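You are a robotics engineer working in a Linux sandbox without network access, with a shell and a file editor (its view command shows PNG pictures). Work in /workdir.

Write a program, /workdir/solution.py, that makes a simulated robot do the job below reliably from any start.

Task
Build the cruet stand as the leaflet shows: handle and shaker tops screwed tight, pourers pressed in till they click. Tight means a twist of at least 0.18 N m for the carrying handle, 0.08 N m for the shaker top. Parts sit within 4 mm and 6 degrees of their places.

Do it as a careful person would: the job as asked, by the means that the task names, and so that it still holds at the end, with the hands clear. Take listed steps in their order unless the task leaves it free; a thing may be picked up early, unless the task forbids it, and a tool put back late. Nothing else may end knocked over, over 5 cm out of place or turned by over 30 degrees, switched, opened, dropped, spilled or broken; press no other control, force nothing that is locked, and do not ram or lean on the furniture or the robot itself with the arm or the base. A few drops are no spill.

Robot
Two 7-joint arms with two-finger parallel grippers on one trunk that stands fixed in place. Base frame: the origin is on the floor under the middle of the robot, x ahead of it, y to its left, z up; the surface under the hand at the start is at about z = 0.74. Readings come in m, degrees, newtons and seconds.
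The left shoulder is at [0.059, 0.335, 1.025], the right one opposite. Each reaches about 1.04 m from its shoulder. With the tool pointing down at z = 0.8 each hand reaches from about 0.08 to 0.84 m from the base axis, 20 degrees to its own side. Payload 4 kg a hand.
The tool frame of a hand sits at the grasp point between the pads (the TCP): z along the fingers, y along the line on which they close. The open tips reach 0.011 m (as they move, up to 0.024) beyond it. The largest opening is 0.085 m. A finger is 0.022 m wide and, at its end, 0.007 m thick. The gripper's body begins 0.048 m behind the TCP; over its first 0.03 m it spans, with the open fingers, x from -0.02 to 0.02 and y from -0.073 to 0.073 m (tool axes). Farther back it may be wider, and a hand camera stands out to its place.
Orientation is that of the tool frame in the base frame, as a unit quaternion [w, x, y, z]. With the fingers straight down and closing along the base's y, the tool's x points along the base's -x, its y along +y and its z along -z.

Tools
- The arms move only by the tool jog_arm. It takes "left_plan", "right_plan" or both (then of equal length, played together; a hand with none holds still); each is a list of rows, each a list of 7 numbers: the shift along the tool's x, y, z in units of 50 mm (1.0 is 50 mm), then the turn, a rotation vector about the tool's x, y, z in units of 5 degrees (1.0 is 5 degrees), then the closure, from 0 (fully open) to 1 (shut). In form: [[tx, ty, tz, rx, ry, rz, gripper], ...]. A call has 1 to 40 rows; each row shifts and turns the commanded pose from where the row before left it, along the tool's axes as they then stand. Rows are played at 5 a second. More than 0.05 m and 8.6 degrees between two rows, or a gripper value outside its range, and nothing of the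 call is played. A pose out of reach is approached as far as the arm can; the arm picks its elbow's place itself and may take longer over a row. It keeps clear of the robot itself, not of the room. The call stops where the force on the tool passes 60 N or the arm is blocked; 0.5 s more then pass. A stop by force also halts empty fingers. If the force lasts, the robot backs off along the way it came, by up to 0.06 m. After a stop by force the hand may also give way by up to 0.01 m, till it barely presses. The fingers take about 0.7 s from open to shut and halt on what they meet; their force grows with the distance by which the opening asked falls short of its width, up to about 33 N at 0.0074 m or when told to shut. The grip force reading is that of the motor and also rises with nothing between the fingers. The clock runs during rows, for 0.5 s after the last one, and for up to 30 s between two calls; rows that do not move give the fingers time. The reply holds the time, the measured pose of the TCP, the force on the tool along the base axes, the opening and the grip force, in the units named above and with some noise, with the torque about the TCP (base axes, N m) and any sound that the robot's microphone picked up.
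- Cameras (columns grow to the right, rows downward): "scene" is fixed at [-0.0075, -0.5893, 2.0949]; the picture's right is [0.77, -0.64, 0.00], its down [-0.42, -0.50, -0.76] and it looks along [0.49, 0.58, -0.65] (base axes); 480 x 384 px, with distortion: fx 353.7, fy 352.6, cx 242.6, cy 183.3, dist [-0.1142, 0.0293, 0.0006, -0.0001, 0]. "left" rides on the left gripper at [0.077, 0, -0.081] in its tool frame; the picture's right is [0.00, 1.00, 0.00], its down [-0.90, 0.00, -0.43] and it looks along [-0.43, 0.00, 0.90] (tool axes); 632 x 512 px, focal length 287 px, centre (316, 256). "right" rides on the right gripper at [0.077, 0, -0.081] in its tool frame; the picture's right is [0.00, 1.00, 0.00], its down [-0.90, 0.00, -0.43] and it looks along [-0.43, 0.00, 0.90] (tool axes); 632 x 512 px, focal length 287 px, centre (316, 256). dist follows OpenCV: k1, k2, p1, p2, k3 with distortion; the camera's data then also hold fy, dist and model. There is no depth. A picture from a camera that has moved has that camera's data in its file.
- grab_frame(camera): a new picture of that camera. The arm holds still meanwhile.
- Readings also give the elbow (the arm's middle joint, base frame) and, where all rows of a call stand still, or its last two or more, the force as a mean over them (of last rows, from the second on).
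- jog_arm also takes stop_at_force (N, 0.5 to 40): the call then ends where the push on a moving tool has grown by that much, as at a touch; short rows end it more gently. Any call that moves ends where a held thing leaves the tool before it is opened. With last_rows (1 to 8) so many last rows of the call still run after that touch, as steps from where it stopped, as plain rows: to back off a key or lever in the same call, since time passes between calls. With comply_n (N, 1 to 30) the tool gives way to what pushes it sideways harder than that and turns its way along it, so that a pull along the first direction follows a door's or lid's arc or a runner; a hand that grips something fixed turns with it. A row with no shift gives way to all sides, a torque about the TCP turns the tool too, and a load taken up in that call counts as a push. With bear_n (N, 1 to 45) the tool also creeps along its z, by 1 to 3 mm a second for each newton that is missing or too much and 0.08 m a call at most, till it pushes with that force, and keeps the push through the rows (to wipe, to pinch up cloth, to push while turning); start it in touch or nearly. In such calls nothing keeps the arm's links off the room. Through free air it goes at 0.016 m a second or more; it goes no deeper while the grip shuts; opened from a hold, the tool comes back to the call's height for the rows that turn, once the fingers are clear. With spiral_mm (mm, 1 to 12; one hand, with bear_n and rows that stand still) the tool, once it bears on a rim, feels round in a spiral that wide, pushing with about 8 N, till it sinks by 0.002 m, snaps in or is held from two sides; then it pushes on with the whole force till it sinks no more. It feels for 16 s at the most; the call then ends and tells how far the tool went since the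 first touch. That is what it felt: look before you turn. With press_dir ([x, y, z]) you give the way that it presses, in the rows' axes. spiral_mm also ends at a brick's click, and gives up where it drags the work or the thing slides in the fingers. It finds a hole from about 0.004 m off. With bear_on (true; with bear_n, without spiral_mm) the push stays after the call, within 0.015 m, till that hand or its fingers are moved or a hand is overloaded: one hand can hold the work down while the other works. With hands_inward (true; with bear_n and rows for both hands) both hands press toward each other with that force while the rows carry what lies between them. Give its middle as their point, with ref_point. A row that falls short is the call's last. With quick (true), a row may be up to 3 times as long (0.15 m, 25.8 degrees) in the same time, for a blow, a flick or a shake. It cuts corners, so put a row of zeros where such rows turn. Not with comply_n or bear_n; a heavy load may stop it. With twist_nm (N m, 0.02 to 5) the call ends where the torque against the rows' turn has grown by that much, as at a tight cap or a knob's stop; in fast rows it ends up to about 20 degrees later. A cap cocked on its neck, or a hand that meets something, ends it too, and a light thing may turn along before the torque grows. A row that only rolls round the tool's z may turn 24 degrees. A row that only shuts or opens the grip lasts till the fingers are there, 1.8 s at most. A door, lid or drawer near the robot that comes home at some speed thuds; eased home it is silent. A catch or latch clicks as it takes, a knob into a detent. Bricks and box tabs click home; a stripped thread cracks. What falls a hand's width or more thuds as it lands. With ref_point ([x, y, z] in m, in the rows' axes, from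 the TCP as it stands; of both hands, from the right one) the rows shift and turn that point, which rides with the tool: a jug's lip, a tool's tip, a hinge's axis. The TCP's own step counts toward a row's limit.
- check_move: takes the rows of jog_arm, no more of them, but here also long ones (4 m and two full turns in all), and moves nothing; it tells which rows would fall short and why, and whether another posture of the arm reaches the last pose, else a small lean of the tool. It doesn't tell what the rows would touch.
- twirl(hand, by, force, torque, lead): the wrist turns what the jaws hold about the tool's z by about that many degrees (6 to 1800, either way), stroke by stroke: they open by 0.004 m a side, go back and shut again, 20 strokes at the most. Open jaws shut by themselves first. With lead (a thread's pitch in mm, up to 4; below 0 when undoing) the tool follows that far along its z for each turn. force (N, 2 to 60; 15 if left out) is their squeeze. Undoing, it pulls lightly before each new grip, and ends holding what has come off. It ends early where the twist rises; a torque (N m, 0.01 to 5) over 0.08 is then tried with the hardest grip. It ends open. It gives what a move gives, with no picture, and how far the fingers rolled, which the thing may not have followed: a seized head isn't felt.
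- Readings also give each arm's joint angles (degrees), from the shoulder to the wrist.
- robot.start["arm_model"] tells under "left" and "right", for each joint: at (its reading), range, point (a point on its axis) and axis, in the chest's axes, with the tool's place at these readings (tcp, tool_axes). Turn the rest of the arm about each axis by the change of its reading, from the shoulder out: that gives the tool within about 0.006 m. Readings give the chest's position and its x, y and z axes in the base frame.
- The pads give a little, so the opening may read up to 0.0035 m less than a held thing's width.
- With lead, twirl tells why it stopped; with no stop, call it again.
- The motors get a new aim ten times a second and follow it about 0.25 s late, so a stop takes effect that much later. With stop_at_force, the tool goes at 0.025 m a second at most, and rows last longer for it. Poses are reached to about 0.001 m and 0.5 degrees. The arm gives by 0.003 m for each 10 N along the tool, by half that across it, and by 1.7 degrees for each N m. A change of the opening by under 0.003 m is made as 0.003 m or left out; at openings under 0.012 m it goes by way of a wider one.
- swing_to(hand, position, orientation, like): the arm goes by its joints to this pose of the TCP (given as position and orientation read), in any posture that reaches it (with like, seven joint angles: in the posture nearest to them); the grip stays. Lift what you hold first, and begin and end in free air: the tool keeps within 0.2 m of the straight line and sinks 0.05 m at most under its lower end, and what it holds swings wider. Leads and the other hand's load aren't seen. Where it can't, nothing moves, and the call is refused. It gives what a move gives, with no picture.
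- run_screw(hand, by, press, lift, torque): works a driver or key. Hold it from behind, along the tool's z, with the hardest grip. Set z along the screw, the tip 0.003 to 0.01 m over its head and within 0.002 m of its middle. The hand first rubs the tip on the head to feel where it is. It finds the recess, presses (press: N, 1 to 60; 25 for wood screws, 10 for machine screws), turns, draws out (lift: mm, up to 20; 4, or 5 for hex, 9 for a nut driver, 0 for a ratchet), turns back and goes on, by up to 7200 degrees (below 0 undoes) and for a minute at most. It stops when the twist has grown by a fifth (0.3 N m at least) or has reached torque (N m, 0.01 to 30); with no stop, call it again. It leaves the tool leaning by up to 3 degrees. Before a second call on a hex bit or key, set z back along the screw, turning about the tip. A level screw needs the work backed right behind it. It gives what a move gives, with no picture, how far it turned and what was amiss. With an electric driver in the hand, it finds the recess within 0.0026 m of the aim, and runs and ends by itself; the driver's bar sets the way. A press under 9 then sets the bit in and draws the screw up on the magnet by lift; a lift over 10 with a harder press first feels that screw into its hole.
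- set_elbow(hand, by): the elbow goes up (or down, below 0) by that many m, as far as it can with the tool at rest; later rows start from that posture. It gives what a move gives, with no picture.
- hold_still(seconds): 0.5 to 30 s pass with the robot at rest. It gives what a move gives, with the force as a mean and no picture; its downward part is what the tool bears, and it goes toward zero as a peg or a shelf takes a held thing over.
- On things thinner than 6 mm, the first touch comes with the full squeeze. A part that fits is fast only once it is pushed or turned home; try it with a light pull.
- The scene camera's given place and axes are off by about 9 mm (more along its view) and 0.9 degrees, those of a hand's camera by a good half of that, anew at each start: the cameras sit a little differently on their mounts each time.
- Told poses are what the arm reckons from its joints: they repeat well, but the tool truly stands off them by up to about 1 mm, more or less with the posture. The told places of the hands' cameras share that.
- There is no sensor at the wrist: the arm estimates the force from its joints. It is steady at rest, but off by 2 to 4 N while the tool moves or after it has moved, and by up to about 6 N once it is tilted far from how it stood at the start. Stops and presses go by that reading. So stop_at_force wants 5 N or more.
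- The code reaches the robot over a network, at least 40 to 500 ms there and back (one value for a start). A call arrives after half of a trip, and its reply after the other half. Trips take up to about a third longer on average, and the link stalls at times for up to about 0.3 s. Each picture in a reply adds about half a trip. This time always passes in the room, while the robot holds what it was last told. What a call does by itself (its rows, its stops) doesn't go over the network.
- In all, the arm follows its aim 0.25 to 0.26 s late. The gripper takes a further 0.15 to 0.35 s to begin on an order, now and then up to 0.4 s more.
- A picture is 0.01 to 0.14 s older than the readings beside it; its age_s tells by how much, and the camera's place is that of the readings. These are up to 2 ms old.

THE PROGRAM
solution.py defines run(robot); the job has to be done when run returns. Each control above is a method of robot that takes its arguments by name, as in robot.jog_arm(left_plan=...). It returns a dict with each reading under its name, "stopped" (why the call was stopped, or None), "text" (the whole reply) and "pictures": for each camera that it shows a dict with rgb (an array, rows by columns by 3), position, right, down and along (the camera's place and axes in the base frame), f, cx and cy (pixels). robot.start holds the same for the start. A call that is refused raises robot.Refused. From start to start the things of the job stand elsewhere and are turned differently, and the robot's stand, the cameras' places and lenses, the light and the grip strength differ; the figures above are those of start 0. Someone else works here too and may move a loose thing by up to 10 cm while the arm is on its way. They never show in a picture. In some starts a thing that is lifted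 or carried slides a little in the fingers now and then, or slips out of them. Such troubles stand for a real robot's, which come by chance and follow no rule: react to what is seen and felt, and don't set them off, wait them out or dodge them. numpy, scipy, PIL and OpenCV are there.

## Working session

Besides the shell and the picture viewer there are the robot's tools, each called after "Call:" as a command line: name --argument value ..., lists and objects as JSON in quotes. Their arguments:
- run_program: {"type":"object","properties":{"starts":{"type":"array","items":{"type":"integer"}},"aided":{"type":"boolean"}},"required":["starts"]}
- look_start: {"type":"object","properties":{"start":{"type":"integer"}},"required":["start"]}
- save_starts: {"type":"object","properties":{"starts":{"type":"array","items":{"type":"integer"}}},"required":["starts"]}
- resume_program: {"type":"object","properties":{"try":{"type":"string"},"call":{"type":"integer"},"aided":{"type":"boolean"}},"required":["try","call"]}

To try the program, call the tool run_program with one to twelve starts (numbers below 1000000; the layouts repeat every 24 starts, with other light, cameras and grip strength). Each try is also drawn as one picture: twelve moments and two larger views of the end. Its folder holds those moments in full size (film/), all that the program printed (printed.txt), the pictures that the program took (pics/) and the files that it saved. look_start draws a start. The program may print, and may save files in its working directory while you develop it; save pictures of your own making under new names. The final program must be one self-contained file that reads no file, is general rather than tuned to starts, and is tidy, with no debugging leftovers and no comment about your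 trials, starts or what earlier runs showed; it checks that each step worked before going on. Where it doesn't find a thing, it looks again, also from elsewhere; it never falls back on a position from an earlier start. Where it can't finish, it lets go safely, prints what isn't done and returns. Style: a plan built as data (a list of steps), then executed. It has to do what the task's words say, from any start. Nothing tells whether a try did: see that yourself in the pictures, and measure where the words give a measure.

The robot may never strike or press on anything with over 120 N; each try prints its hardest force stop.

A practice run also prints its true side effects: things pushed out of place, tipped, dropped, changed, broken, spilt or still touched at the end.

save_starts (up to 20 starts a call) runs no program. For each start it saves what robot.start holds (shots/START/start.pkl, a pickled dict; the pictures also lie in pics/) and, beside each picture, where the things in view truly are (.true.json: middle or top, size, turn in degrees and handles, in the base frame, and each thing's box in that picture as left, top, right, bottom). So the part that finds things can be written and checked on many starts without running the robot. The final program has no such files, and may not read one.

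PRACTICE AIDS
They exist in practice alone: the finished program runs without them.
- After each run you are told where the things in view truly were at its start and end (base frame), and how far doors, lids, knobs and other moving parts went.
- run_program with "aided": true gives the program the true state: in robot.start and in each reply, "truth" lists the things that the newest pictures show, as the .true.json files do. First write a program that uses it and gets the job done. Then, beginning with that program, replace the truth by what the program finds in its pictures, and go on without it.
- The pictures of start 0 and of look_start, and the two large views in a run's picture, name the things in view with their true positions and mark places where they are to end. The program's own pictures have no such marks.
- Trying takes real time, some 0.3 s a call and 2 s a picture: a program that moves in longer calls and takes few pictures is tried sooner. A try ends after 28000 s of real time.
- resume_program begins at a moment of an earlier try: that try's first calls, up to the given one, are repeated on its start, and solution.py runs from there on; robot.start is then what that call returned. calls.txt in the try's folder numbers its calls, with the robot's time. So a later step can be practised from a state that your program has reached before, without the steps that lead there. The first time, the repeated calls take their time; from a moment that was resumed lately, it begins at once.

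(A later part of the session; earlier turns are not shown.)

```bash
cd /workdir && cat src/d_plan.py
```

```text
# ---------------------------------------------------------------- free room

FAR = 0.03


class Room:
    """The things on the table. To either side of them anything may stand, up to 0.15 m high; the
    table between them and the robot is free."""

    def __init__(self):
        self.things, self.sides = [], (-1.0, 1.0)

    def without(self, *things):
        return [thing for thing in self.things if thing not in things]

    def gaps(self, poses, balls, ignored):
        """For each pose, the gaps (FAR at most) from balls in its frame to the table and to each thing."""
        centres = poses @ balls[:, :3]
        radii = np.broadcast_to(balls[:, 3], centres.shape[:2])
        x, y, height = np.moveaxis(centres - TABLE * UP, -1, 0)
        within = np.minimum(y - self.sides[0], self.sides[1] - y) + np.maximum(0.58 - x, 0)
        gaps = [(np.minimum(height, np.maximum(within, height - 0.15)) - radii).min(1)]
        for thing in self.without(ignored):
            offsets, gap = centres - thing.middle, np.full(radii.shape, FAR)
            near = np.einsum("ijk,ijk->ij", offsets, offsets) < (thing.shape.reach + FAR + radii)**2
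            gap[near] = thing.distance(centres[near]) - radii[near]
            gaps.append(gap.min(1))
        return np.minimum(gaps, FAR).T

    def crowding(self, poses, balls, ignored, roomy=0.01):
        """A cost for each pose, which grows as gaps shrink and is infinite where one closes."""
        gaps = self.gaps(poses, balls, ignored)
        return np.where(gaps.min(1) < 0.8 * MM, np.inf, (np.maximum(1 - gaps / roomy, 0)**2).sum(1))

    def route(self, arm, start, goal, balls, ignored, lowest=TABLE):
        """A clear way up, across and down, as legs of (end pose, extra turns of the wrist), or None."""
        ends = stack([start, goal])
        tight = np.minimum(self.gaps(ends, balls, ignored).min(1), 0.012) - 3 * MM
        inward = unit((arm.shoulder - ends.p) * [1, 1, 0])
        distance, degrees = start.gap(goal)
        ways = [[(goal, 0, tight.min())]] if distance < 0.08 and degrees < 30 else []
        for rise, pull, turns in product((0, 0.02, 0.04, 0.07, 0.1, 0.14, 0.2), (0, 0.05, 0.12), (0, -1, 1)):
            height = max(start.p[2], goal.p[2], lowest) + rise
            over = ends.shifted((height - ends.p[:, 2:]) * UP + pull * inward)
            ways.append([(over[0], 0, tight[0]), (over[1], turns, 0.018), (goal, 0, tight[1])])
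        least = min(arm.slack(ends).min(), 0) - 3
        for way in ways:
            legs = [line(first, last, 0.015, 5, turns)
                    for first, (last, turns, _) in zip([start] + [leg[0] for leg in way], way)]
            path = stack([start] + legs)
            if arm.slack(path).min() < least or abs(np.diff(arm.joints(path), axis=0)).max() > 30:
                continue
            if all(self.gaps(poses, balls, ignored).min() > leg[2] for poses, leg in zip(legs, way)):
                return [leg[:2] for leg in way]
        return None


# ---------------------------------------------------------------- grips

LEANS = (0, 10, 20, 30, 45, 60, 75, 90, 105, 120, 135, 150)
SPINS = np.arange(0, 360, 15.0)
BACK, LIFT, HOVER, ROLL = 0.06, 0.025, 0.035, 0.03

# Where the pads bear: station on the axis, width there, how far the tips reach past it (mm);
# the least and the most that the fingers lean from the axis; and a cost.
CRUET_GRIPS = [(101, 21.4, 9, 0, 45, 0), (45, 46, 12, 45, 135, 0), (13, 46, 10, 90, 135, 0.3)]
SHAKER_GRIPS = [(48, 33, 7, 0, 30, 0), (36, 33, 8, 45, 120, 0)]
GRIPS = {
    "stand": [(35, 25, 10, 0, 30, 0)],
    "rail": [(4, 48, 2.5, 0, 0, 0), (5, 48, 2, 10, 10, 2)],
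    "oil cruet": CRUET_GRIPS,
    "vinegar cruet": CRUET_GRIPS,
    "salt shaker": SHAKER_GRIPS,
    "pepper shaker": SHAKER_GRIPS,
    "pot": [(47, 28, 6, 0, 30, 0), (36, 28, 6, 45, 120, 0)],
    "handle": [(114, 30, 11, 0, 30, 0), (60, 10, 5, 45, 120, 0), (42, 10, 5, 45, 120, 0.2),
               (78, 10, 5, 45, 120, 0.2), (114, 30, 6, 45, 120, 0.5), (11, 25, 5, 75, 105, 0.8)],
    "pourer": [(18, 21, 4, 0, 10, 0), (20, 21, 2.5, 20, 30, 0.3), (19, 21, 4, 60, 120, 0)],
    "top": [(8, 30, 5, 0, 0, 0), (10, 30, 4, 10, 20, 0.4), (12, 30, 4, 45, 120, 1), (5, 30, 4, 150, 180, 1)],
}


@dataclass(eq=False)
class Grip:
    """The tool's pose in a thing's frame, and what goes with it."""
    hold: Pose
    width: float
    opening: float
    lean: float
    cost: float

    @cached_property
    def balls(self):
        fingers = hand_balls(round(self.width / MM))
        return np.vstack([hand_balls(round(self.opening / MM)), fingers[fingers[:, 2] > 0.005]])


@cache
def grips(kind):
    shape, ways = SHAPES[kind], []
    flat = isinstance(shape, Slab)
    yaws = {"stand": SPINS, "rail": (90, 270)}.get(kind, [0])
    for station, width, depth, least, most, cost in GRIPS[kind]:
        leans = {side * lean for lean in LEANS for side in (-1, 1) if least <= lean <= most}
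        ways += [((0, 26 * flat, station), pointing(yaw, lean), width, depth, abs(lean), cost)
                 for lean in sorted(leans) for yaw in yaws]
    found = []
    for point, R, width, depth, lean, cost in ways:
        hold = Pose(np.array(point) * MM - R[:, 2] * (fingertip(width * MM) - depth * MM), R)
        for play, risk in ((20, 0),) if kind == "rail" else ((10, 0), (5, 0.8)):
            grip = Grip(hold, width * MM, (width + play) * MM, lean, cost + risk)
            balls = hand_balls(round(grip.opening / MM))
            if (shape.distance(hold @ balls[:, :3]) - balls[:, 3]).min() > 1.5 * MM:
                found.append(grip)
    return found


def spins_of(kind, poses):
    """A turned part may be taken and set down at any angle about its axis."""
    return stack([pose.spun(SPINS if isinstance(SHAPES[kind], Lathe) else SPINS[:1]) for pose in poses])


@dataclass
class Goal:
    """Poses that a thing may be brought to, with a cost for each. It meets their rim when it is
    entry above them, and the grip may lean so far from its axis."""
    poses: list
    costs: list
    entry: float = 0
    lean: float = 180
    seat: str = None


@dataclass
class Transfer:
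    cost: float
    arm: Arm
    grip: Grip
    start: Pose
    end: Pose
    goal: Goal


def rate(room, arm, thing, grip, poses, rise):
    """What it costs to have this grip on the thing at each of these poses, to come to it along
    the fingers, and to raise it."""
    tools = poses @ grip.hold
    costs, lean = np.full(len(tools.p), np.inf), angle(tools.z, -UP)
    roll = abs(90 - angle(tools.R[..., 1], UP))
    able = np.flatnonzero((lean < 92) & (roll < 35))
    if not len(able):
        return costs
    stages = [tools[able].shifted(by) for by in (0, -BACK * tools.z[able], rise * UP)]
    slack = np.min([arm.slack(stage) for stage in stages], 0)
    able, slack = able[slack > 0], slack[slack > 0]
    if not len(able):
        return costs
    tools, poses = tools[able], poses[able]
    lever = np.sum(np.cross((poses @ thing.shape.middle[None])[:, 0] - tools.p, UP) * tools.R[..., 1], 1)
    costs[able] = (0.5 * (lean[able] / 60)**2 + 0.5 * (roll[able] / 20)**2 + 0.5 * np.exp(-slack / 12)
                   + grip.lean / 60 * (grip.lean < 40) + 0.4 * (arm.sign * tools.p[:, 1] < -0.12)
                   + (lever / (0.02 if thing.kind == "stand" else 0.05))**2
                   + room.crowding(tools, grip.balls, thing))
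    able, tools = able[np.isfinite(costs[able])], tools[np.isfinite(costs[able])]
    if len(able):
        costs[able] += 0.3 * (room.crowding(tools.shifted(-0.6 * BACK * tools.z), grip.balls, thing)
                              + room.crowding(tools.shifted(LIFT * UP), grip.balls, thing))
    return costs


def plan_transfer(room, arms, thing, goals):
    """The cheapest way to bring the thing to one of the goals with one grip, or None."""
    starts, picks, found = spins_of(thing.kind, [thing.pose]), [], []
    for arm, grip in product(arms, grips(thing.kind)):
        costs = rate(room, arm, thing, grip, starts, LIFT) + grip.cost + length(thing.middle - arm.shoulder)
        if np.isfinite(costs.min()):
            picks.append((costs.min(), arm, grip, starts[costs.argmin()]))
    for goal in goals:
        ends = spins_of(thing.kind, goal.poses)
        extras = np.repeat(goal.costs, len(ends.p) // len(goal.poses))
        for cost, arm, grip, start in sorted(picks, key=lambda pick: pick[0]):
            if grip.lean > goal.lean or cost + extras.min() > min([way.cost for way in found], default=np.inf):
                continue
            costs = cost + extras + rate(room, arm, thing, grip, ends, goal.entry + HOVER)
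            costs += angle(ends.R @ grip.hold.R[:, 0], start.R @ grip.hold.R[:, 0]) / 900
            points = grip.hold.inverse() @ thing.shape.around[::20]
            balls = np.vstack([grip.balls, np.c_[points, np.zeros(len(points))]])
            for i in np.argsort(costs)[:3]:
                if costs[i] < min([way.cost for way in found], default=np.inf) and room.route(
                        arm, (start @ grip.hold).shifted(LIFT * UP),
                        (ends[i] @ grip.hold).shifted((goal.entry + HOVER) * UP), balls, thing):
                    found.append(Transfer(costs[i], arm, grip, start, ends[i], goal))
    return min(found, key=lambda way: way.cost, default=None)


def plan_roll(room, arms, thing):
    """A way to roll a lying thing clear of what hems it in, under the shut fingertips, or None."""
    shape, ways = thing.shape, []
    start = Pose(thing.pose.p, frame(thing.pose.z, UP))
    top = np.array([shape.r.max(), 0, shape.z[shape.r == shape.r.max()].mean()])
    points = np.c_[shape.around[::5], np.zeros(len(shape.around[::5]))]
    for arm, side, facing, lean in product(arms, (-1, 1), (-1, 1), (-30, -15, 0, 15, 30)):
        R, along = frame(turn(Y, lean) @ -X, facing * Y), side * start.R[:, 1]
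        face = top - side * 8 * MM * Y + 7 * MM * abs(R[0, 1]) * X
        grip = Grip(Pose(face - R[:, 2] * fingertip(0), R), 0, 0, 90, 0)
        gain = -np.diff(room.gaps(start.shifted(np.outer([0, ROLL / 2], along)), points, thing).sum(1))[0] / 0.003
        cost = gain + rate(room, arm, thing, grip, start.shifted(np.outer([0, ROLL], along)), LIFT).sum()
        if gain < 0 and cost < np.inf:
            ways.append(Transfer(cost, arm, grip, start, start.shifted(ROLL / 2 * along), None))
    return min(ways, key=lambda way: way.cost, default=None)


def free_spots(room, thing, poses, costs, **details):
    """A goal from those of the poses that have room round them."""
    points = thing.shape.around[::7]
    gaps = room.gaps(stack(poses), np.c_[points, np.zeros(len(points))], thing)[:, 1:].min(1)
    costs = np.where(gaps > 0.012, costs + 2 * (1 - gaps / FAR), np.inf)
    return Goal([pose for pose, cost in zip(poses, costs) if cost < np.inf], costs[costs < np.inf], **details)


def table_goals(room, arms, thing):
    """Places on the free table in front of the robot: to stand the thing up, or to lay it so
    that the next grip can."""
    if thing.kind == "stand":
        spots = np.array(list(product((0.42, 0.38, 0.34), (0, -0.05, 0.05), [TABLE])))
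        goals = [free_spots(room, thing, [Pose(p, turn(UP, 180)) for p in spots], 8 * length(spots - spots[0]))]
    else:
        spots = np.array(list(product((0.42, 0.35), (-0.32, -0.24, 0.24, 0.32), [TABLE])))
        costs = 3 + length(abs(spots) - [0.42, 0.24, TABLE]) + 2 * (length(spots - thing.middle) < 0.07)
        lying = [Pose(p + thing.shape.r.max() * UP + np.sign(p[1]) * Y * thing.shape.height / 2,
                      frame(-np.sign(p[1]) * Y, UP)) for p in spots]
        grip = next(grip for grip in grips(thing.kind) if grip.lean == 60)
        later = [min(rate(room, arm, thing, grip, pose.spun(SPINS[::12]), LIFT).min() for arm in arms) for pose in lying]
        goals = [free_spots(room, thing, [Pose(p) for p in spots], costs, lean=65),
                 free_spots(room, thing, lying, costs + 2 + later)]
    return [goal for goal in goals if goal.poses]
```

```bash
cd /workdir && cat src/e_job.py; cat dev/log.py
```

```text
# ---------------------------------------------------------------- the job

@dataclass
class Seat:
    """Where a part belongs in the frame of its host, how far above that it meets the rim, and how
    far above that it rests till it is fastened (mm)."""
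    kind: str
    host: str
    place: tuple
    entry: float
    loose: float = 0


SEATS = {
    "rail": Seat("rail", "stand", (0, 0, 44), 24),
    "handle": Seat("handle", "rail", (0, 26, 8), 16, 5),
    "oil cruet": Seat("oil cruet", "rail", (-48, 26, -28), 36),
    "vinegar cruet": Seat("vinegar cruet", "rail", (48, 26, -28), 36),
    "oil pourer": Seat("pourer", "oil cruet", (0, 0, 100), 12, 4),
    "vinegar pourer": Seat("pourer", "vinegar cruet", (0, 0, 100), 12, 4),
    "salt shaker": Seat("salt shaker", "rail", (-52, -33, -28), 36),
    "pepper shaker": Seat("pepper shaker", "rail", (52, -33, -28), 36),
    "salt top": Seat("top", "salt shaker", (0, 0, 60), 6, 3),
    "pepper top": Seat("top", "pepper shaker", (0, 0, 60), 6, 3),
    "toothpick pot": Seat("pot", "rail", (0, -35, -28), 36),
}
STOCK = list(CUES) + ["top", "pourer"]
WHOLE_TABLE = (0.22, -0.65), (0.96, 0.55)
BACK_OF_TABLE = (0.6, -0.5), (1.1, 0.5)
# The left hand's poses for a survey (x, y, z, yaw, lean); the right hand mirrors them.
SURVEY = [(0.45, 0.28, 1.03, 12, 0), (0.66, 0.30, 1.02, 12, 8), (0.60, 0.08, 1.02, 10, 5), (0.62, 0.16, 1.0, 90, 0),
          (0.66, 0.38, 1.0, 90, 0), (0.48, 0.12, 1.0, 180, 0), (0.58, 0.06, 1.0, 270, 0), (0.64, 0.28, 1.0, 270, 0)]
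SECOND_SURVEY = [(0.70, 0.42, 0.98, 30, 20), (0.68, 0.18, 0.98, 30, 15), (0.42, 0.36, 0.98, 120, -15),
                 (0.60, 0.32, 0.98, 150, -15), (0.56, 0.12, 0.98, 200, -15), (0.40, 0.14, 1.0, 230, -15)]
CONFIRMED = 0.6
OVERHEAD = TABLE + 0.19


def backed(tool):
    return tool.shifted(-BACK * tool.z)


def lies(thing):
    return isinstance(thing.shape, Lathe) and abs(thing.pose.z[2]) < 0.7


class Job:
    def __init__(self, robot):
        self.robot, self.room, self.placed = robot, Room(), {}
        self.arms = [Arm(robot, "left"), Arm(robot, "right")]

    # -------- getting about

    def go(self, arm, pose, **options):
        stopped = arm.move(pose, **options)
        if arm.held and arm.width < arm.held_width / 2:
            arm.held = None
            raise Trouble("it slipped out of the fingers")
        distance, degrees = arm.pose.gap(pose)
        if distance > 0.012 or degrees > 5:
            raise Trouble(f"the {arm.side} arm fell short: {stopped}")

    def travel(self, arm, goal):
        for other in self.arms:
            if other is not arm and goal is not arm.rest and other.pose.gap(other.rest)[0] > 0.02:
                self.travel(other, other.rest)
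        legs = self.room.route(arm, arm.pose, goal, arm.balls(), arm.held, TABLE if arm.held else OVERHEAD)
        if legs is None:
            raise Trouble(f"the {arm.side} arm finds no clear way")
        for pose, turns in legs:
            distance, degrees = arm.pose.gap(pose)
            if turns or distance > 2 * MM or degrees > 1:
                self.go(arm, pose, stride=0.03 if arm.held else 0.045, extra_turns=turns)

    def rest(self):
        for arm in self.arms:
            self.travel(arm, arm.rest)

    # -------- looking

    def sweep(self, poses):
        views = []
        for arm in self.arms:
            for x, y, z, yaw, lean in poses:
                self.travel(arm, Pose(np.array([x, arm.sign * y, z]), pointing(arm.sign * yaw, lean)))
                views.append(arm.look())
        return views

    def look_round(self, point, count=5):
        """Pictures of a point from well above, from directions as unlike as the arm can reach."""
        arm = min(self.arms, key=lambda arm: length(point - arm.shoulder))
        R = np.array([pointing(yaw, lean) for lean in (-22, 0, 20) for yaw in SPINS[::2]])
        tools = Pose(point - R @ (CAMERA + 0.3 * GAZE), R)
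        tools = tools[(arm.slack(tools) > 3) & (self.room.gaps(tools, arm.balls(), None).min(1) > 0.025)]
        chosen, gazes, views = [0], tools.R @ GAZE, []
        for _ in range(min(count, len(gazes)) - 1):
            chosen.append(length(gazes[:, None] - gazes[chosen]).min(1).argmax())
        for i in sorted(chosen[:len(gazes)], key=lambda i: arm.joints(tools[i])[6]):
            self.travel(arm, tools[i])
            views.append(arm.look())
        return views

    def beside(self, arm, hover, away):
        """A pose for a second picture, farther off than the hover and to one side of it."""
        poses = hover.shifted(0.04 * away + np.outer([0.05, -0.05, 0], hover.R[:, 1]))
        costs = self.room.crowding(poses, arm.balls(), arm.held, FAR) + [0, 0, 0.5] + 9 * (arm.slack(poses) < 0)
        return poses[costs.argmin()]

    def survey(self):
        for arm in self.arms[::-1]:
            arm.swing(arm.rest)
        views = self.sweep(SURVEY)
        for arm, own in zip(self.arms, (views[:len(SURVEY)], views[len(SURVEY):])):
            arm.camera = calibrate(own)
            for view in own:
                view.adopt(arm.camera)
        self.room.things, missing = [], list(STOCK)
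        for more in ([], SECOND_SURVEY):
            views += self.sweep(more) if missing else []
            for kind in list(missing):
                if thing := find(kind, BACK_OF_TABLE if kind == "leaflet" else WHOLE_TABLE, views, self.room.things):
                    self.room.things.append(thing)
                    missing.remove(kind)
        if {"red board", "white board", "leaflet", "stand"} & set(missing):
            raise Trouble("not to be seen: " + ", ".join(missing))
        across = np.concatenate([(thing.pose @ thing.shape.around)[:, 1] for thing in self.room.things])
        self.room.sides = across.min() - 0.06, across.max() + 0.06

    def search(self, kind, others, near=None):
        """Finds a thing anew: round where it was, else anywhere on the table."""
        found = near is not None and find(kind, (near[:2] - 0.17, near[:2] + 0.17), self.look_round(near), others)
        for poses in (SURVEY, SECOND_SURVEY):
            found = found or find(kind, WHOLE_TABLE, self.sweep(poses), others)
        if not found:
            raise Trouble(f"the {kind} is not to be seen")
        return found

    def confirm(self, thing, views):
        """Fits a thing that should be where it was last seen; tells whether it is."""
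        others = self.room.without(thing)
        trials = [thing, jiggle(thing, views, leeway_of(thing))] + (shake_up(thing, views, others) if lies(thing) else [])
        marks, fits = zip(*[judge(trial, views, others) for trial in trials])
        best = np.argmax(marks + 0.05 * np.eye(len(marks))[0])
        if marks[best] > CONFIRMED:
            self.adopt(thing, fits[best].pose)
        return marks[best] > CONFIRMED

    def adopt(self, thing, pose):
        """Gives a thing its new pose; the stand takes along what sits in it."""
        if isinstance(thing.shape, Lathe):
            thing.pose = Pose(pose.p, frame(pose.z, thing.pose.R[:, 0]))
            return
        change = pose @ thing.pose.inverse()
        for part in self.placed.values() if thing in self.placed.values() else [thing]:
            part.pose = change @ part.pose

    def see_in_hand(self, arm, view):
        """Measures how the held thing sits between the fingers, where it may have slid or swung."""
        thing, others, axes = arm.held, self.room.without(arm.held), arm.pose.R
        roll = 2 if isinstance(thing.shape, Slab) else 0.3
        mark, fit = judge(thing, [view], others, (1, 0.3, 1, 0.3, 1, roll), axes)
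        slid = jiggle(thing, [view], (7, 0.3, 7, 0.3, 10, roll), axes)
        slid_mark, slid = judge(slid, [view], others, (2, 0.3, 2, 0.3, 2, roll), axes)
        self.adopt(thing, (slid if slid_mark > mark + 0.1 else fit).pose)
        arm.hold(thing, arm.pose.inverse() @ thing.pose)

    # -------- taking and putting

    def home_in(self, thing, make_plan):
        """Plans, brings the hand over the thing, and checks there that the plan still fits."""
        for _ in range(4):
            way = make_plan()
            if way is None:
                raise Trouble(f"no way to get at the {thing.kind}")
            arm, thing.pose = way.arm, way.start
            hover = backed(way.start @ way.grip.hold)
            self.travel(arm, self.beside(arm, hover, -hover.z))
            arm.open(way.grip.opening)
            views = [arm.look()]
            self.travel(arm, hover)
            if not self.confirm(thing, views + [arm.look()]):
                self.find_again(thing)
                continue
            distance, degrees = thing.pose.gap(way.start)
            if distance < 0.008 and degrees < 8 and rate(self.room, arm, thing, way.grip, stack([thing.pose]), LIFT) < np.inf:
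                return way
        raise Trouble(f"the {thing.kind} is never where it was seen")

    def find_again(self, thing):
        others = self.room.without(thing, *(self.placed.values() if thing in self.placed.values() else []))
        self.adopt(thing, self.search(thing.kind, others, thing.middle).pose)

    def reach(self, arm, tool):
        self.go(arm, backed(tool))
        arm.settle(backed(tool))
        if arm.feel(tool, 0.005, 8) > 2.5 * MM:
            raise Trouble("something is in the fingers' way")
        arm.settle(tool)

    def grasp(self, arm, grip):
        arm.shut()
        if abs(arm.width + MM - grip.width) > 4.5 * MM:
            raise Trouble("the fingers did not close on it")

    def let_go(self, arm, opening):
        arm.open(opening)
        self.go(arm, backed(arm.pose), stride=0.012)

    def roll(self, thing, way):
        arm, tool = way.arm, thing.pose @ way.grip.hold
        along = way.end.p - way.start.p
        self.reach(arm, tool.shifted(2 * MM * UP))
        arm.move(tool.shifted(-MM * UP), 0.002)
        arm.move(arm.pose.shifted(2 * along), 0.002, bear_n=6)
        arm.move(arm.pose.shifted(0.008 * UP), 0.002)
        self.go(arm, backed(arm.pose))
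        thing.pose = thing.pose.shifted(along)

    def seat_pose(self, name):
        seat = SEATS[name]
        host = self.placed[seat.host].pose
        return Pose(host @ (np.array(seat.place) * MM), host.R if seat.kind == "rail" else np.eye(3))

    def transfer(self, thing, name=None):
        """Brings the thing one stage nearer to the named seat, or else onto the free table.
        Tells whether it has arrived."""
        def make_plan():
            goals = table_goals(self.room, self.arms, thing) if thing.kind != "rail" else []
            if name:
                seat = SEATS[name]
                goals.insert(0, Goal([self.seat_pose(name).shifted(seat.loose * MM * UP)], [0],
                                     (seat.entry - seat.loose) * MM, 20, name))
            way = plan_transfer(self.room, self.arms, thing, goals)
            if lies(thing) and (way is None or way.grip.opening - way.grip.width < 7 * MM):
                return plan_roll(self.room, self.arms, thing) or way
            return way

        way = self.home_in(thing, make_plan)
        if way.goal is None:
            self.roll(thing, way)
            return False
        arm, tool = way.arm, thing.pose @ way.grip.hold
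        self.reach(arm, tool)
        self.grasp(arm, way.grip)
        arm.hold(thing, way.grip.hold.inverse())
        self.go(arm, tool.shifted(LIFT * UP), stride=0.01)
        self.put(arm, way)
        self.let_go(arm, way.grip.opening)
        return way.goal.seat == name

    def put(self, arm, way):
        goal, end = way.goal, way.end
        hover, views = (end @ arm.in_hand.inverse()).shifted((goal.entry + HOVER) * UP), []
        for pose in [self.beside(arm, hover, UP), hover] if goal.seat else [hover]:
            self.travel(arm, pose)
            views.append(arm.look())
        self.see_in_hand(arm, views[-1])
        if goal.seat:
            if not self.confirm(self.placed[SEATS[goal.seat].host], views):
                raise Trouble("the stand is not where it was")
            seat = self.seat_pose(goal.seat).shifted(SEATS[goal.seat].loose * MM * UP)
            end = seat if isinstance(arm.held.shape, Slab) else Pose(seat.p, end.R)
        tool = end @ arm.in_hand.inverse()
        above = tool.shifted((goal.entry + 0.008) * UP)
        self.go(arm, above, stride=0.012)
        arm.settle(above)
        beyond = tool.shifted(-5 * MM * UP)
        arm.feel(beyond, 0.002, 6)
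        if goal.seat and arm.pose.p[2] - tool.p[2] > min(goal.entry - 1.5 * MM, 4 * MM):
            arm.stay(2, bear_n=10, spiral_mm=4, press_dir=plain(-UP @ arm.pose.R))
        if goal.seat and arm.pose.p[2] - tool.p[2] > 4 * MM:
            raise Trouble("it does not go in")

    # -------- the steps

    def loose(self, kind):
        """A thing of this kind that is not built in yet."""
        spare = [thing for thing in self.room.without(*self.placed.values()) if thing.kind == kind]
        if not spare:
            spare = [self.search(kind, self.room.things)]
            self.room.things += spare
        return min(spare, key=lies)

    def uncover(self, thing):
        """Puts aside what leans or lies on the thing."""
        for other in self.room.without(thing, *self.placed.values()):
            points = other.pose @ other.shape.around
            if isinstance(other.shape, Lathe) and min(thing.distance(points - k * 0.008 * UP).min() for k in (1, 2, 3)) < -0.003:
                while not self.transfer(other):
                    pass

    def draw_near(self, name):
        stand = self.loose(name)
        self.uncover(stand)
        self.transfer(stand)
        stand.pose = Pose(np.r_[stand.pose.p[:2], TABLE], frame(UP, stand.pose.R[:, 0]))
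        if not self.confirm(stand, self.look_round(stand.middle, 3)):
            raise Trouble("the stand is not where it was put")
        self.placed[name] = stand

    def set_in(self, name):
        thing = self.loose(SEATS[name].kind)
        self.uncover(thing)
        if not any(self.transfer(thing, name) for _ in range(8)):
            raise Trouble("it does not get any nearer")
        thing.pose = self.seat_pose(name).shifted(SEATS[name].loose * MM * UP)
        self.placed[name] = thing

    def hover_over(self, thing, grip):
        """Brings a hand over a part in the stand, straight above it, at the roomiest angle."""
        def make_plan():
            poses = thing.pose.spun(SPINS)
            ways = [Transfer(cost, arm, grip, poses[i], None, None) for arm in self.arms
                    for i, cost in enumerate(rate(self.room, arm, thing, grip, poses, LIFT)) if cost < np.inf]
            return min(ways, key=lambda way: way.cost, default=None)
        return self.home_in(thing, make_plan).arm

    def screw_handle(self, name):
        handle, grip = self.placed[name], grips("handle")[0]
        grip = next(grip for grip in grips("handle") if grip.lean == 0)
        arm = self.hover_over(handle, grip)
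        self.reach(arm, handle.pose @ grip.hold)
        for _ in range(3):
            stopped = arm.note(self.robot.twirl(hand=arm.side, by=1800, force=30, torque=0.28, lead=1.25))
            if stopped:
                break
        self.let_go(arm, grip.opening)
        handle.pose = self.seat_pose(name)

    def press_pourer(self, name):
        pourer = self.placed[name]
        grip = Grip(Pose((0.030 + fingertip(0.008)) * UP, DOWN), 0.008, 0.02, 0, 0)
        arm = self.hover_over(pourer, grip)
        self.reach(arm, pourer.pose @ grip.hold)
        arm.open(0.009)
        arm.move((pourer.pose @ grip.hold).shifted(-0.04 * UP), 0.002, stop_at_force=40)
        arm.move(pourer.pose @ grip.hold, 0.004)
        self.let_go(arm, grip.opening)
        pourer.pose = self.seat_pose(name)

    def screw_top(self, name):
        top = self.placed[name]
        grip = next(grip for grip in grips("top") if grip.lean == 0)
        seat, spins = self.seat_pose(name), np.arange(0, 360, 5.0)
        runs = []
        for arm in self.arms:
            tools = seat.spun(spins) @ grip.hold
            free = (arm.slack(tools) > 0) & (self.room.gaps(tools, grip.balls, top).min(1) > 2 * MM)
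            runs += [(np.argmin(np.r_[np.roll(free, -i)[:30], False]), arm.slack(tools[i]), i, arm) for i in range(len(spins))]
        count, _, first, arm = max(runs, key=lambda run: run[:2])
        stroke = 5.0 * (count - 1)
        start = Pose(top.pose.p, seat.spun(spins[first] + stroke).R)
        self.home_in(top, lambda: Transfer(0, arm, grip, Pose(top.pose.p, start.R), None, None))
        tool = top.pose @ grip.hold
        self.reach(arm, tool)
        for _ in range(int(np.ceil(900 / stroke))):
            self.grasp(arm, grip)
            arm.stay(3, bear_n=16)
            arm.move(arm.pose.spun(stroke), sweep=12, bear_n=16)
            arm.open(grip.opening)
            tool = Pose(np.r_[tool.p[:2], max(tool.p[2] - 2.5 * MM * stroke / 360, (seat @ grip.hold).p[2])], tool.R)
            arm.move(Pose(tool.p, arm.pose.R))
            arm.move(tool, sweep=20)
        self.let_go(arm, grip.opening)
        top.pose = seat


PLAN = [
    (Job.draw_near, "stand"),
    (Job.set_in, "rail"),
    (Job.set_in, "handle"),
    (Job.screw_handle, "handle"),
    (Job.set_in, "oil cruet"),
    (Job.set_in, "vinegar cruet"),
    (Job.set_in, "oil pourer"),
    (Job.press_pourer, "oil pourer"),
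    (Job.set_in, "vinegar pourer"),
    (Job.press_pourer, "vinegar pourer"),
    (Job.set_in, "salt shaker"),
    (Job.set_in, "pepper shaker"),
    (Job.set_in, "salt top"),
    (Job.screw_top, "salt top"),
    (Job.set_in, "pepper top"),
    (Job.screw_top, "pepper top"),
    (Job.set_in, "toothpick pot"),
]


def run(robot):
    job = Job(robot)
    job.survey()
    for action, name in PLAN:
        action(job, name)
    job.rest()


# ======== practice-only logging
import pickle, time, traceback
np.set_printoptions(precision=1, suppress=True, linewidth=220)
_N = {'cruet stand':'stand','holed rail':'rail','green oil cruet':'oil cruet','brown vinegar cruet':'vinegar cruet','white salt shaker':'salt shaker','black pepper shaker':'pepper shaker','blue toothpick pot':'pot','carrying handle':'handle','pourer':'pourer','shaker top':'top','red drying board':'red board','white cruet board':'white board'}
_S = dict(t=0, truth=[], n=0, job=None, views=[], dump=[])
_KNOWN = ('stopped','text','time_s','truth','pictures','chest position','chest axes')
def _say(*a): print(f"{_S['t']:6.1f} #{_S['n']}", *a, flush=True)
def _err(th):
    c = th.pose @ (np.array([0,0,{'stand':.034,'rail':.004,'red board':.016,'white board':.005}.get(th.kind, th.shape.height/2)]))
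    T = [t for t in _S['truth'] if _N.get(t['name']) == th.kind]
    if not T: return 'unseen'
    t = min(T, key=lambda t: length(c - t['centre']))
    extra = f" dyaw {(twist(X, th.pose.R[:,0], UP)-t['yaw']+180)%360-180:.1f}" if th.kind in('stand','rail') else ''
    return f"err {(c - t['centre'])*1e3} tilt {angle(th.pose.z, UP):.0f}/{t['tilt']}{extra}"
class _Robot:
    def __init__(s, r): s.r, s.start, s.Refused = r, r.start, r.Refused
    def __getattr__(s, name):
        def call(**k):
            o = getattr(s.r, name)(**k); _S['n'] += 1
            _S['t'] = o.get('time_s', _S['t'])
            if name == 'grab_frame': _S['truth'] = o.get('truth', [])
            side = k.get('hand') or ('left' if 'left_plan' in k else 'right')
            opts = {a: b for a, b in k.items() if not a.endswith('_plan') and a not in ('hand','camera','position','orientation','like','press_dir')}
            extra = {a: b for a, b in o.items() if a not in _KNOWN and not a.startswith(('left_','right_'))}
            if name in ('jog_arm','twirl','hold_still') and (opts or o['stopped'] or extra):
                _say('   ', name, side[0], opts, np.array(o[side+'_position'])*1e3, 'F', np.array(o.get(side+'_mean force', o[side+'_force'])), 'Tz', o[side+'_wrist_torque'][2], 'w', round(o[side+'_grip_width']*1e3,1), (o['stopped'] or '')[-90:], extra or '')
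            return o
        return call
def _wrap(cls, name, before=None, after=None):
    f = getattr(cls, name)
    def g(*a, **k):
        if before: before(*a, **k)
        r = f(*a, **k)
        if after: after(r, *a, **k)
        return r
    setattr(cls, name, g)
_judge = judge; _marks = []
def judge(*a, **k):
    r = _judge(*a, **k); _marks.append(round(float(r[0]), 2)); return r
def _look(r, arm): r.call = _S['n']; r.info = dict(call=_S['n'], side=arm.side, tool=(arm.pose.p, arm.pose.R), width=arm.width, mount=(arm.camera.mount.p, arm.camera.mount.R), tint=arm.camera.tint, told=(r.told.p, r.told.R), lens=r.lens, truth=_S['truth'])
_wrap(Arm, 'look', after=_look)
def _dump(tag, job, thing, views, **k):
    _S['dump'].append(dict(tag=tag, i=job.room.things.index(thing), things=[(t.kind, t.pose.p, t.pose.R) for t in job.room.things], views=[v.info for v in views], **k))
def _pre(job, thing, views): _marks.clear(); _S['was'] = thing.pose; _dump('confirm', job, thing, views)
_wrap(Job, 'confirm', _pre, lambda r, job, thing, views: _say('  confirm', thing.kind, [v.call for v in views], r, _marks, 'moved', (thing.pose.p-_S['was'].p)*1e3, _err(thing)))
def _pre2(job, arm, view): _marks.clear(); _S['was'] = arm.held.pose; _S['e'] = _err(arm.held); _dump('hand', job, arm.held, [view])
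_wrap(Job, 'see_in_hand', _pre2, lambda r, job, arm, view: _say('  in hand', arm.held.kind, view.call, _marks, 'was', _S['e'], 'now', _err(arm.held), 'J', arm.joints(arm.pose).round(), np.round(arm.reply[arm.side+'_joint angles'])))
def _way(way, job, thing, mk):
    t = way.start @ way.grip.hold
    _say(' way', thing.kind, way.arm.side, f'w{way.grip.width*1e3:.0f}/{way.grip.opening*1e3:.0f} a{way.grip.lean} lean {angle(t.z,-UP):.0f} cost {way.cost:.1f}', '->', way.goal and (way.goal.seat or ('U' if way.end.z[2] > .9 else 'L')), way.end and way.end.p*1e3)
_wrap(Job, 'home_in', after=_way)
_wrap(Job, 'search', lambda job, kind, others, near=None: _say('  SEARCH', kind, near), lambda r, *a, **k: _say('  found', r.middle*1e3, r.pose.z))
_wrap(Job, 'survey', after=lambda r, job: _say('stock', [(t.kind, *(t.middle[:2]*1e3).round().astype(int).tolist(), 'L' if lies(t) else '') for t in job.room.things], 'cpu', round(time.process_time())))
def _put(r, job, arm, way): _say('  put: off', (arm.held.pose.p - way.end.p)*1e3)
_wrap(Job, 'put', after=_put)
_init = Trouble.__init__
def _trouble(s, *a): _say('TROUBLE', *a); Exception.__init__(s, *a)
Trouble.__init__ = _trouble
def _step(action):
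    def g(job, *a):
        _say('STEP', action.__name__, *a, 'cpu', round(time.process_time())); return action(job, *a)
    g.__name__, g.__doc__ = action.__name__, action.__doc__
    return g
PLAN = [(_step(s[0]), *s[1:]) for s in PLAN]
_run = run
def run(robot):
    try: _run(_Robot(robot))
    except Exception: traceback.print_exc(file=__import__('sys').stdout)
    _say('END cpu', round(time.process_time()))
    pickle.dump(_S['dump'], open('dump.pkl', 'wb'))
```

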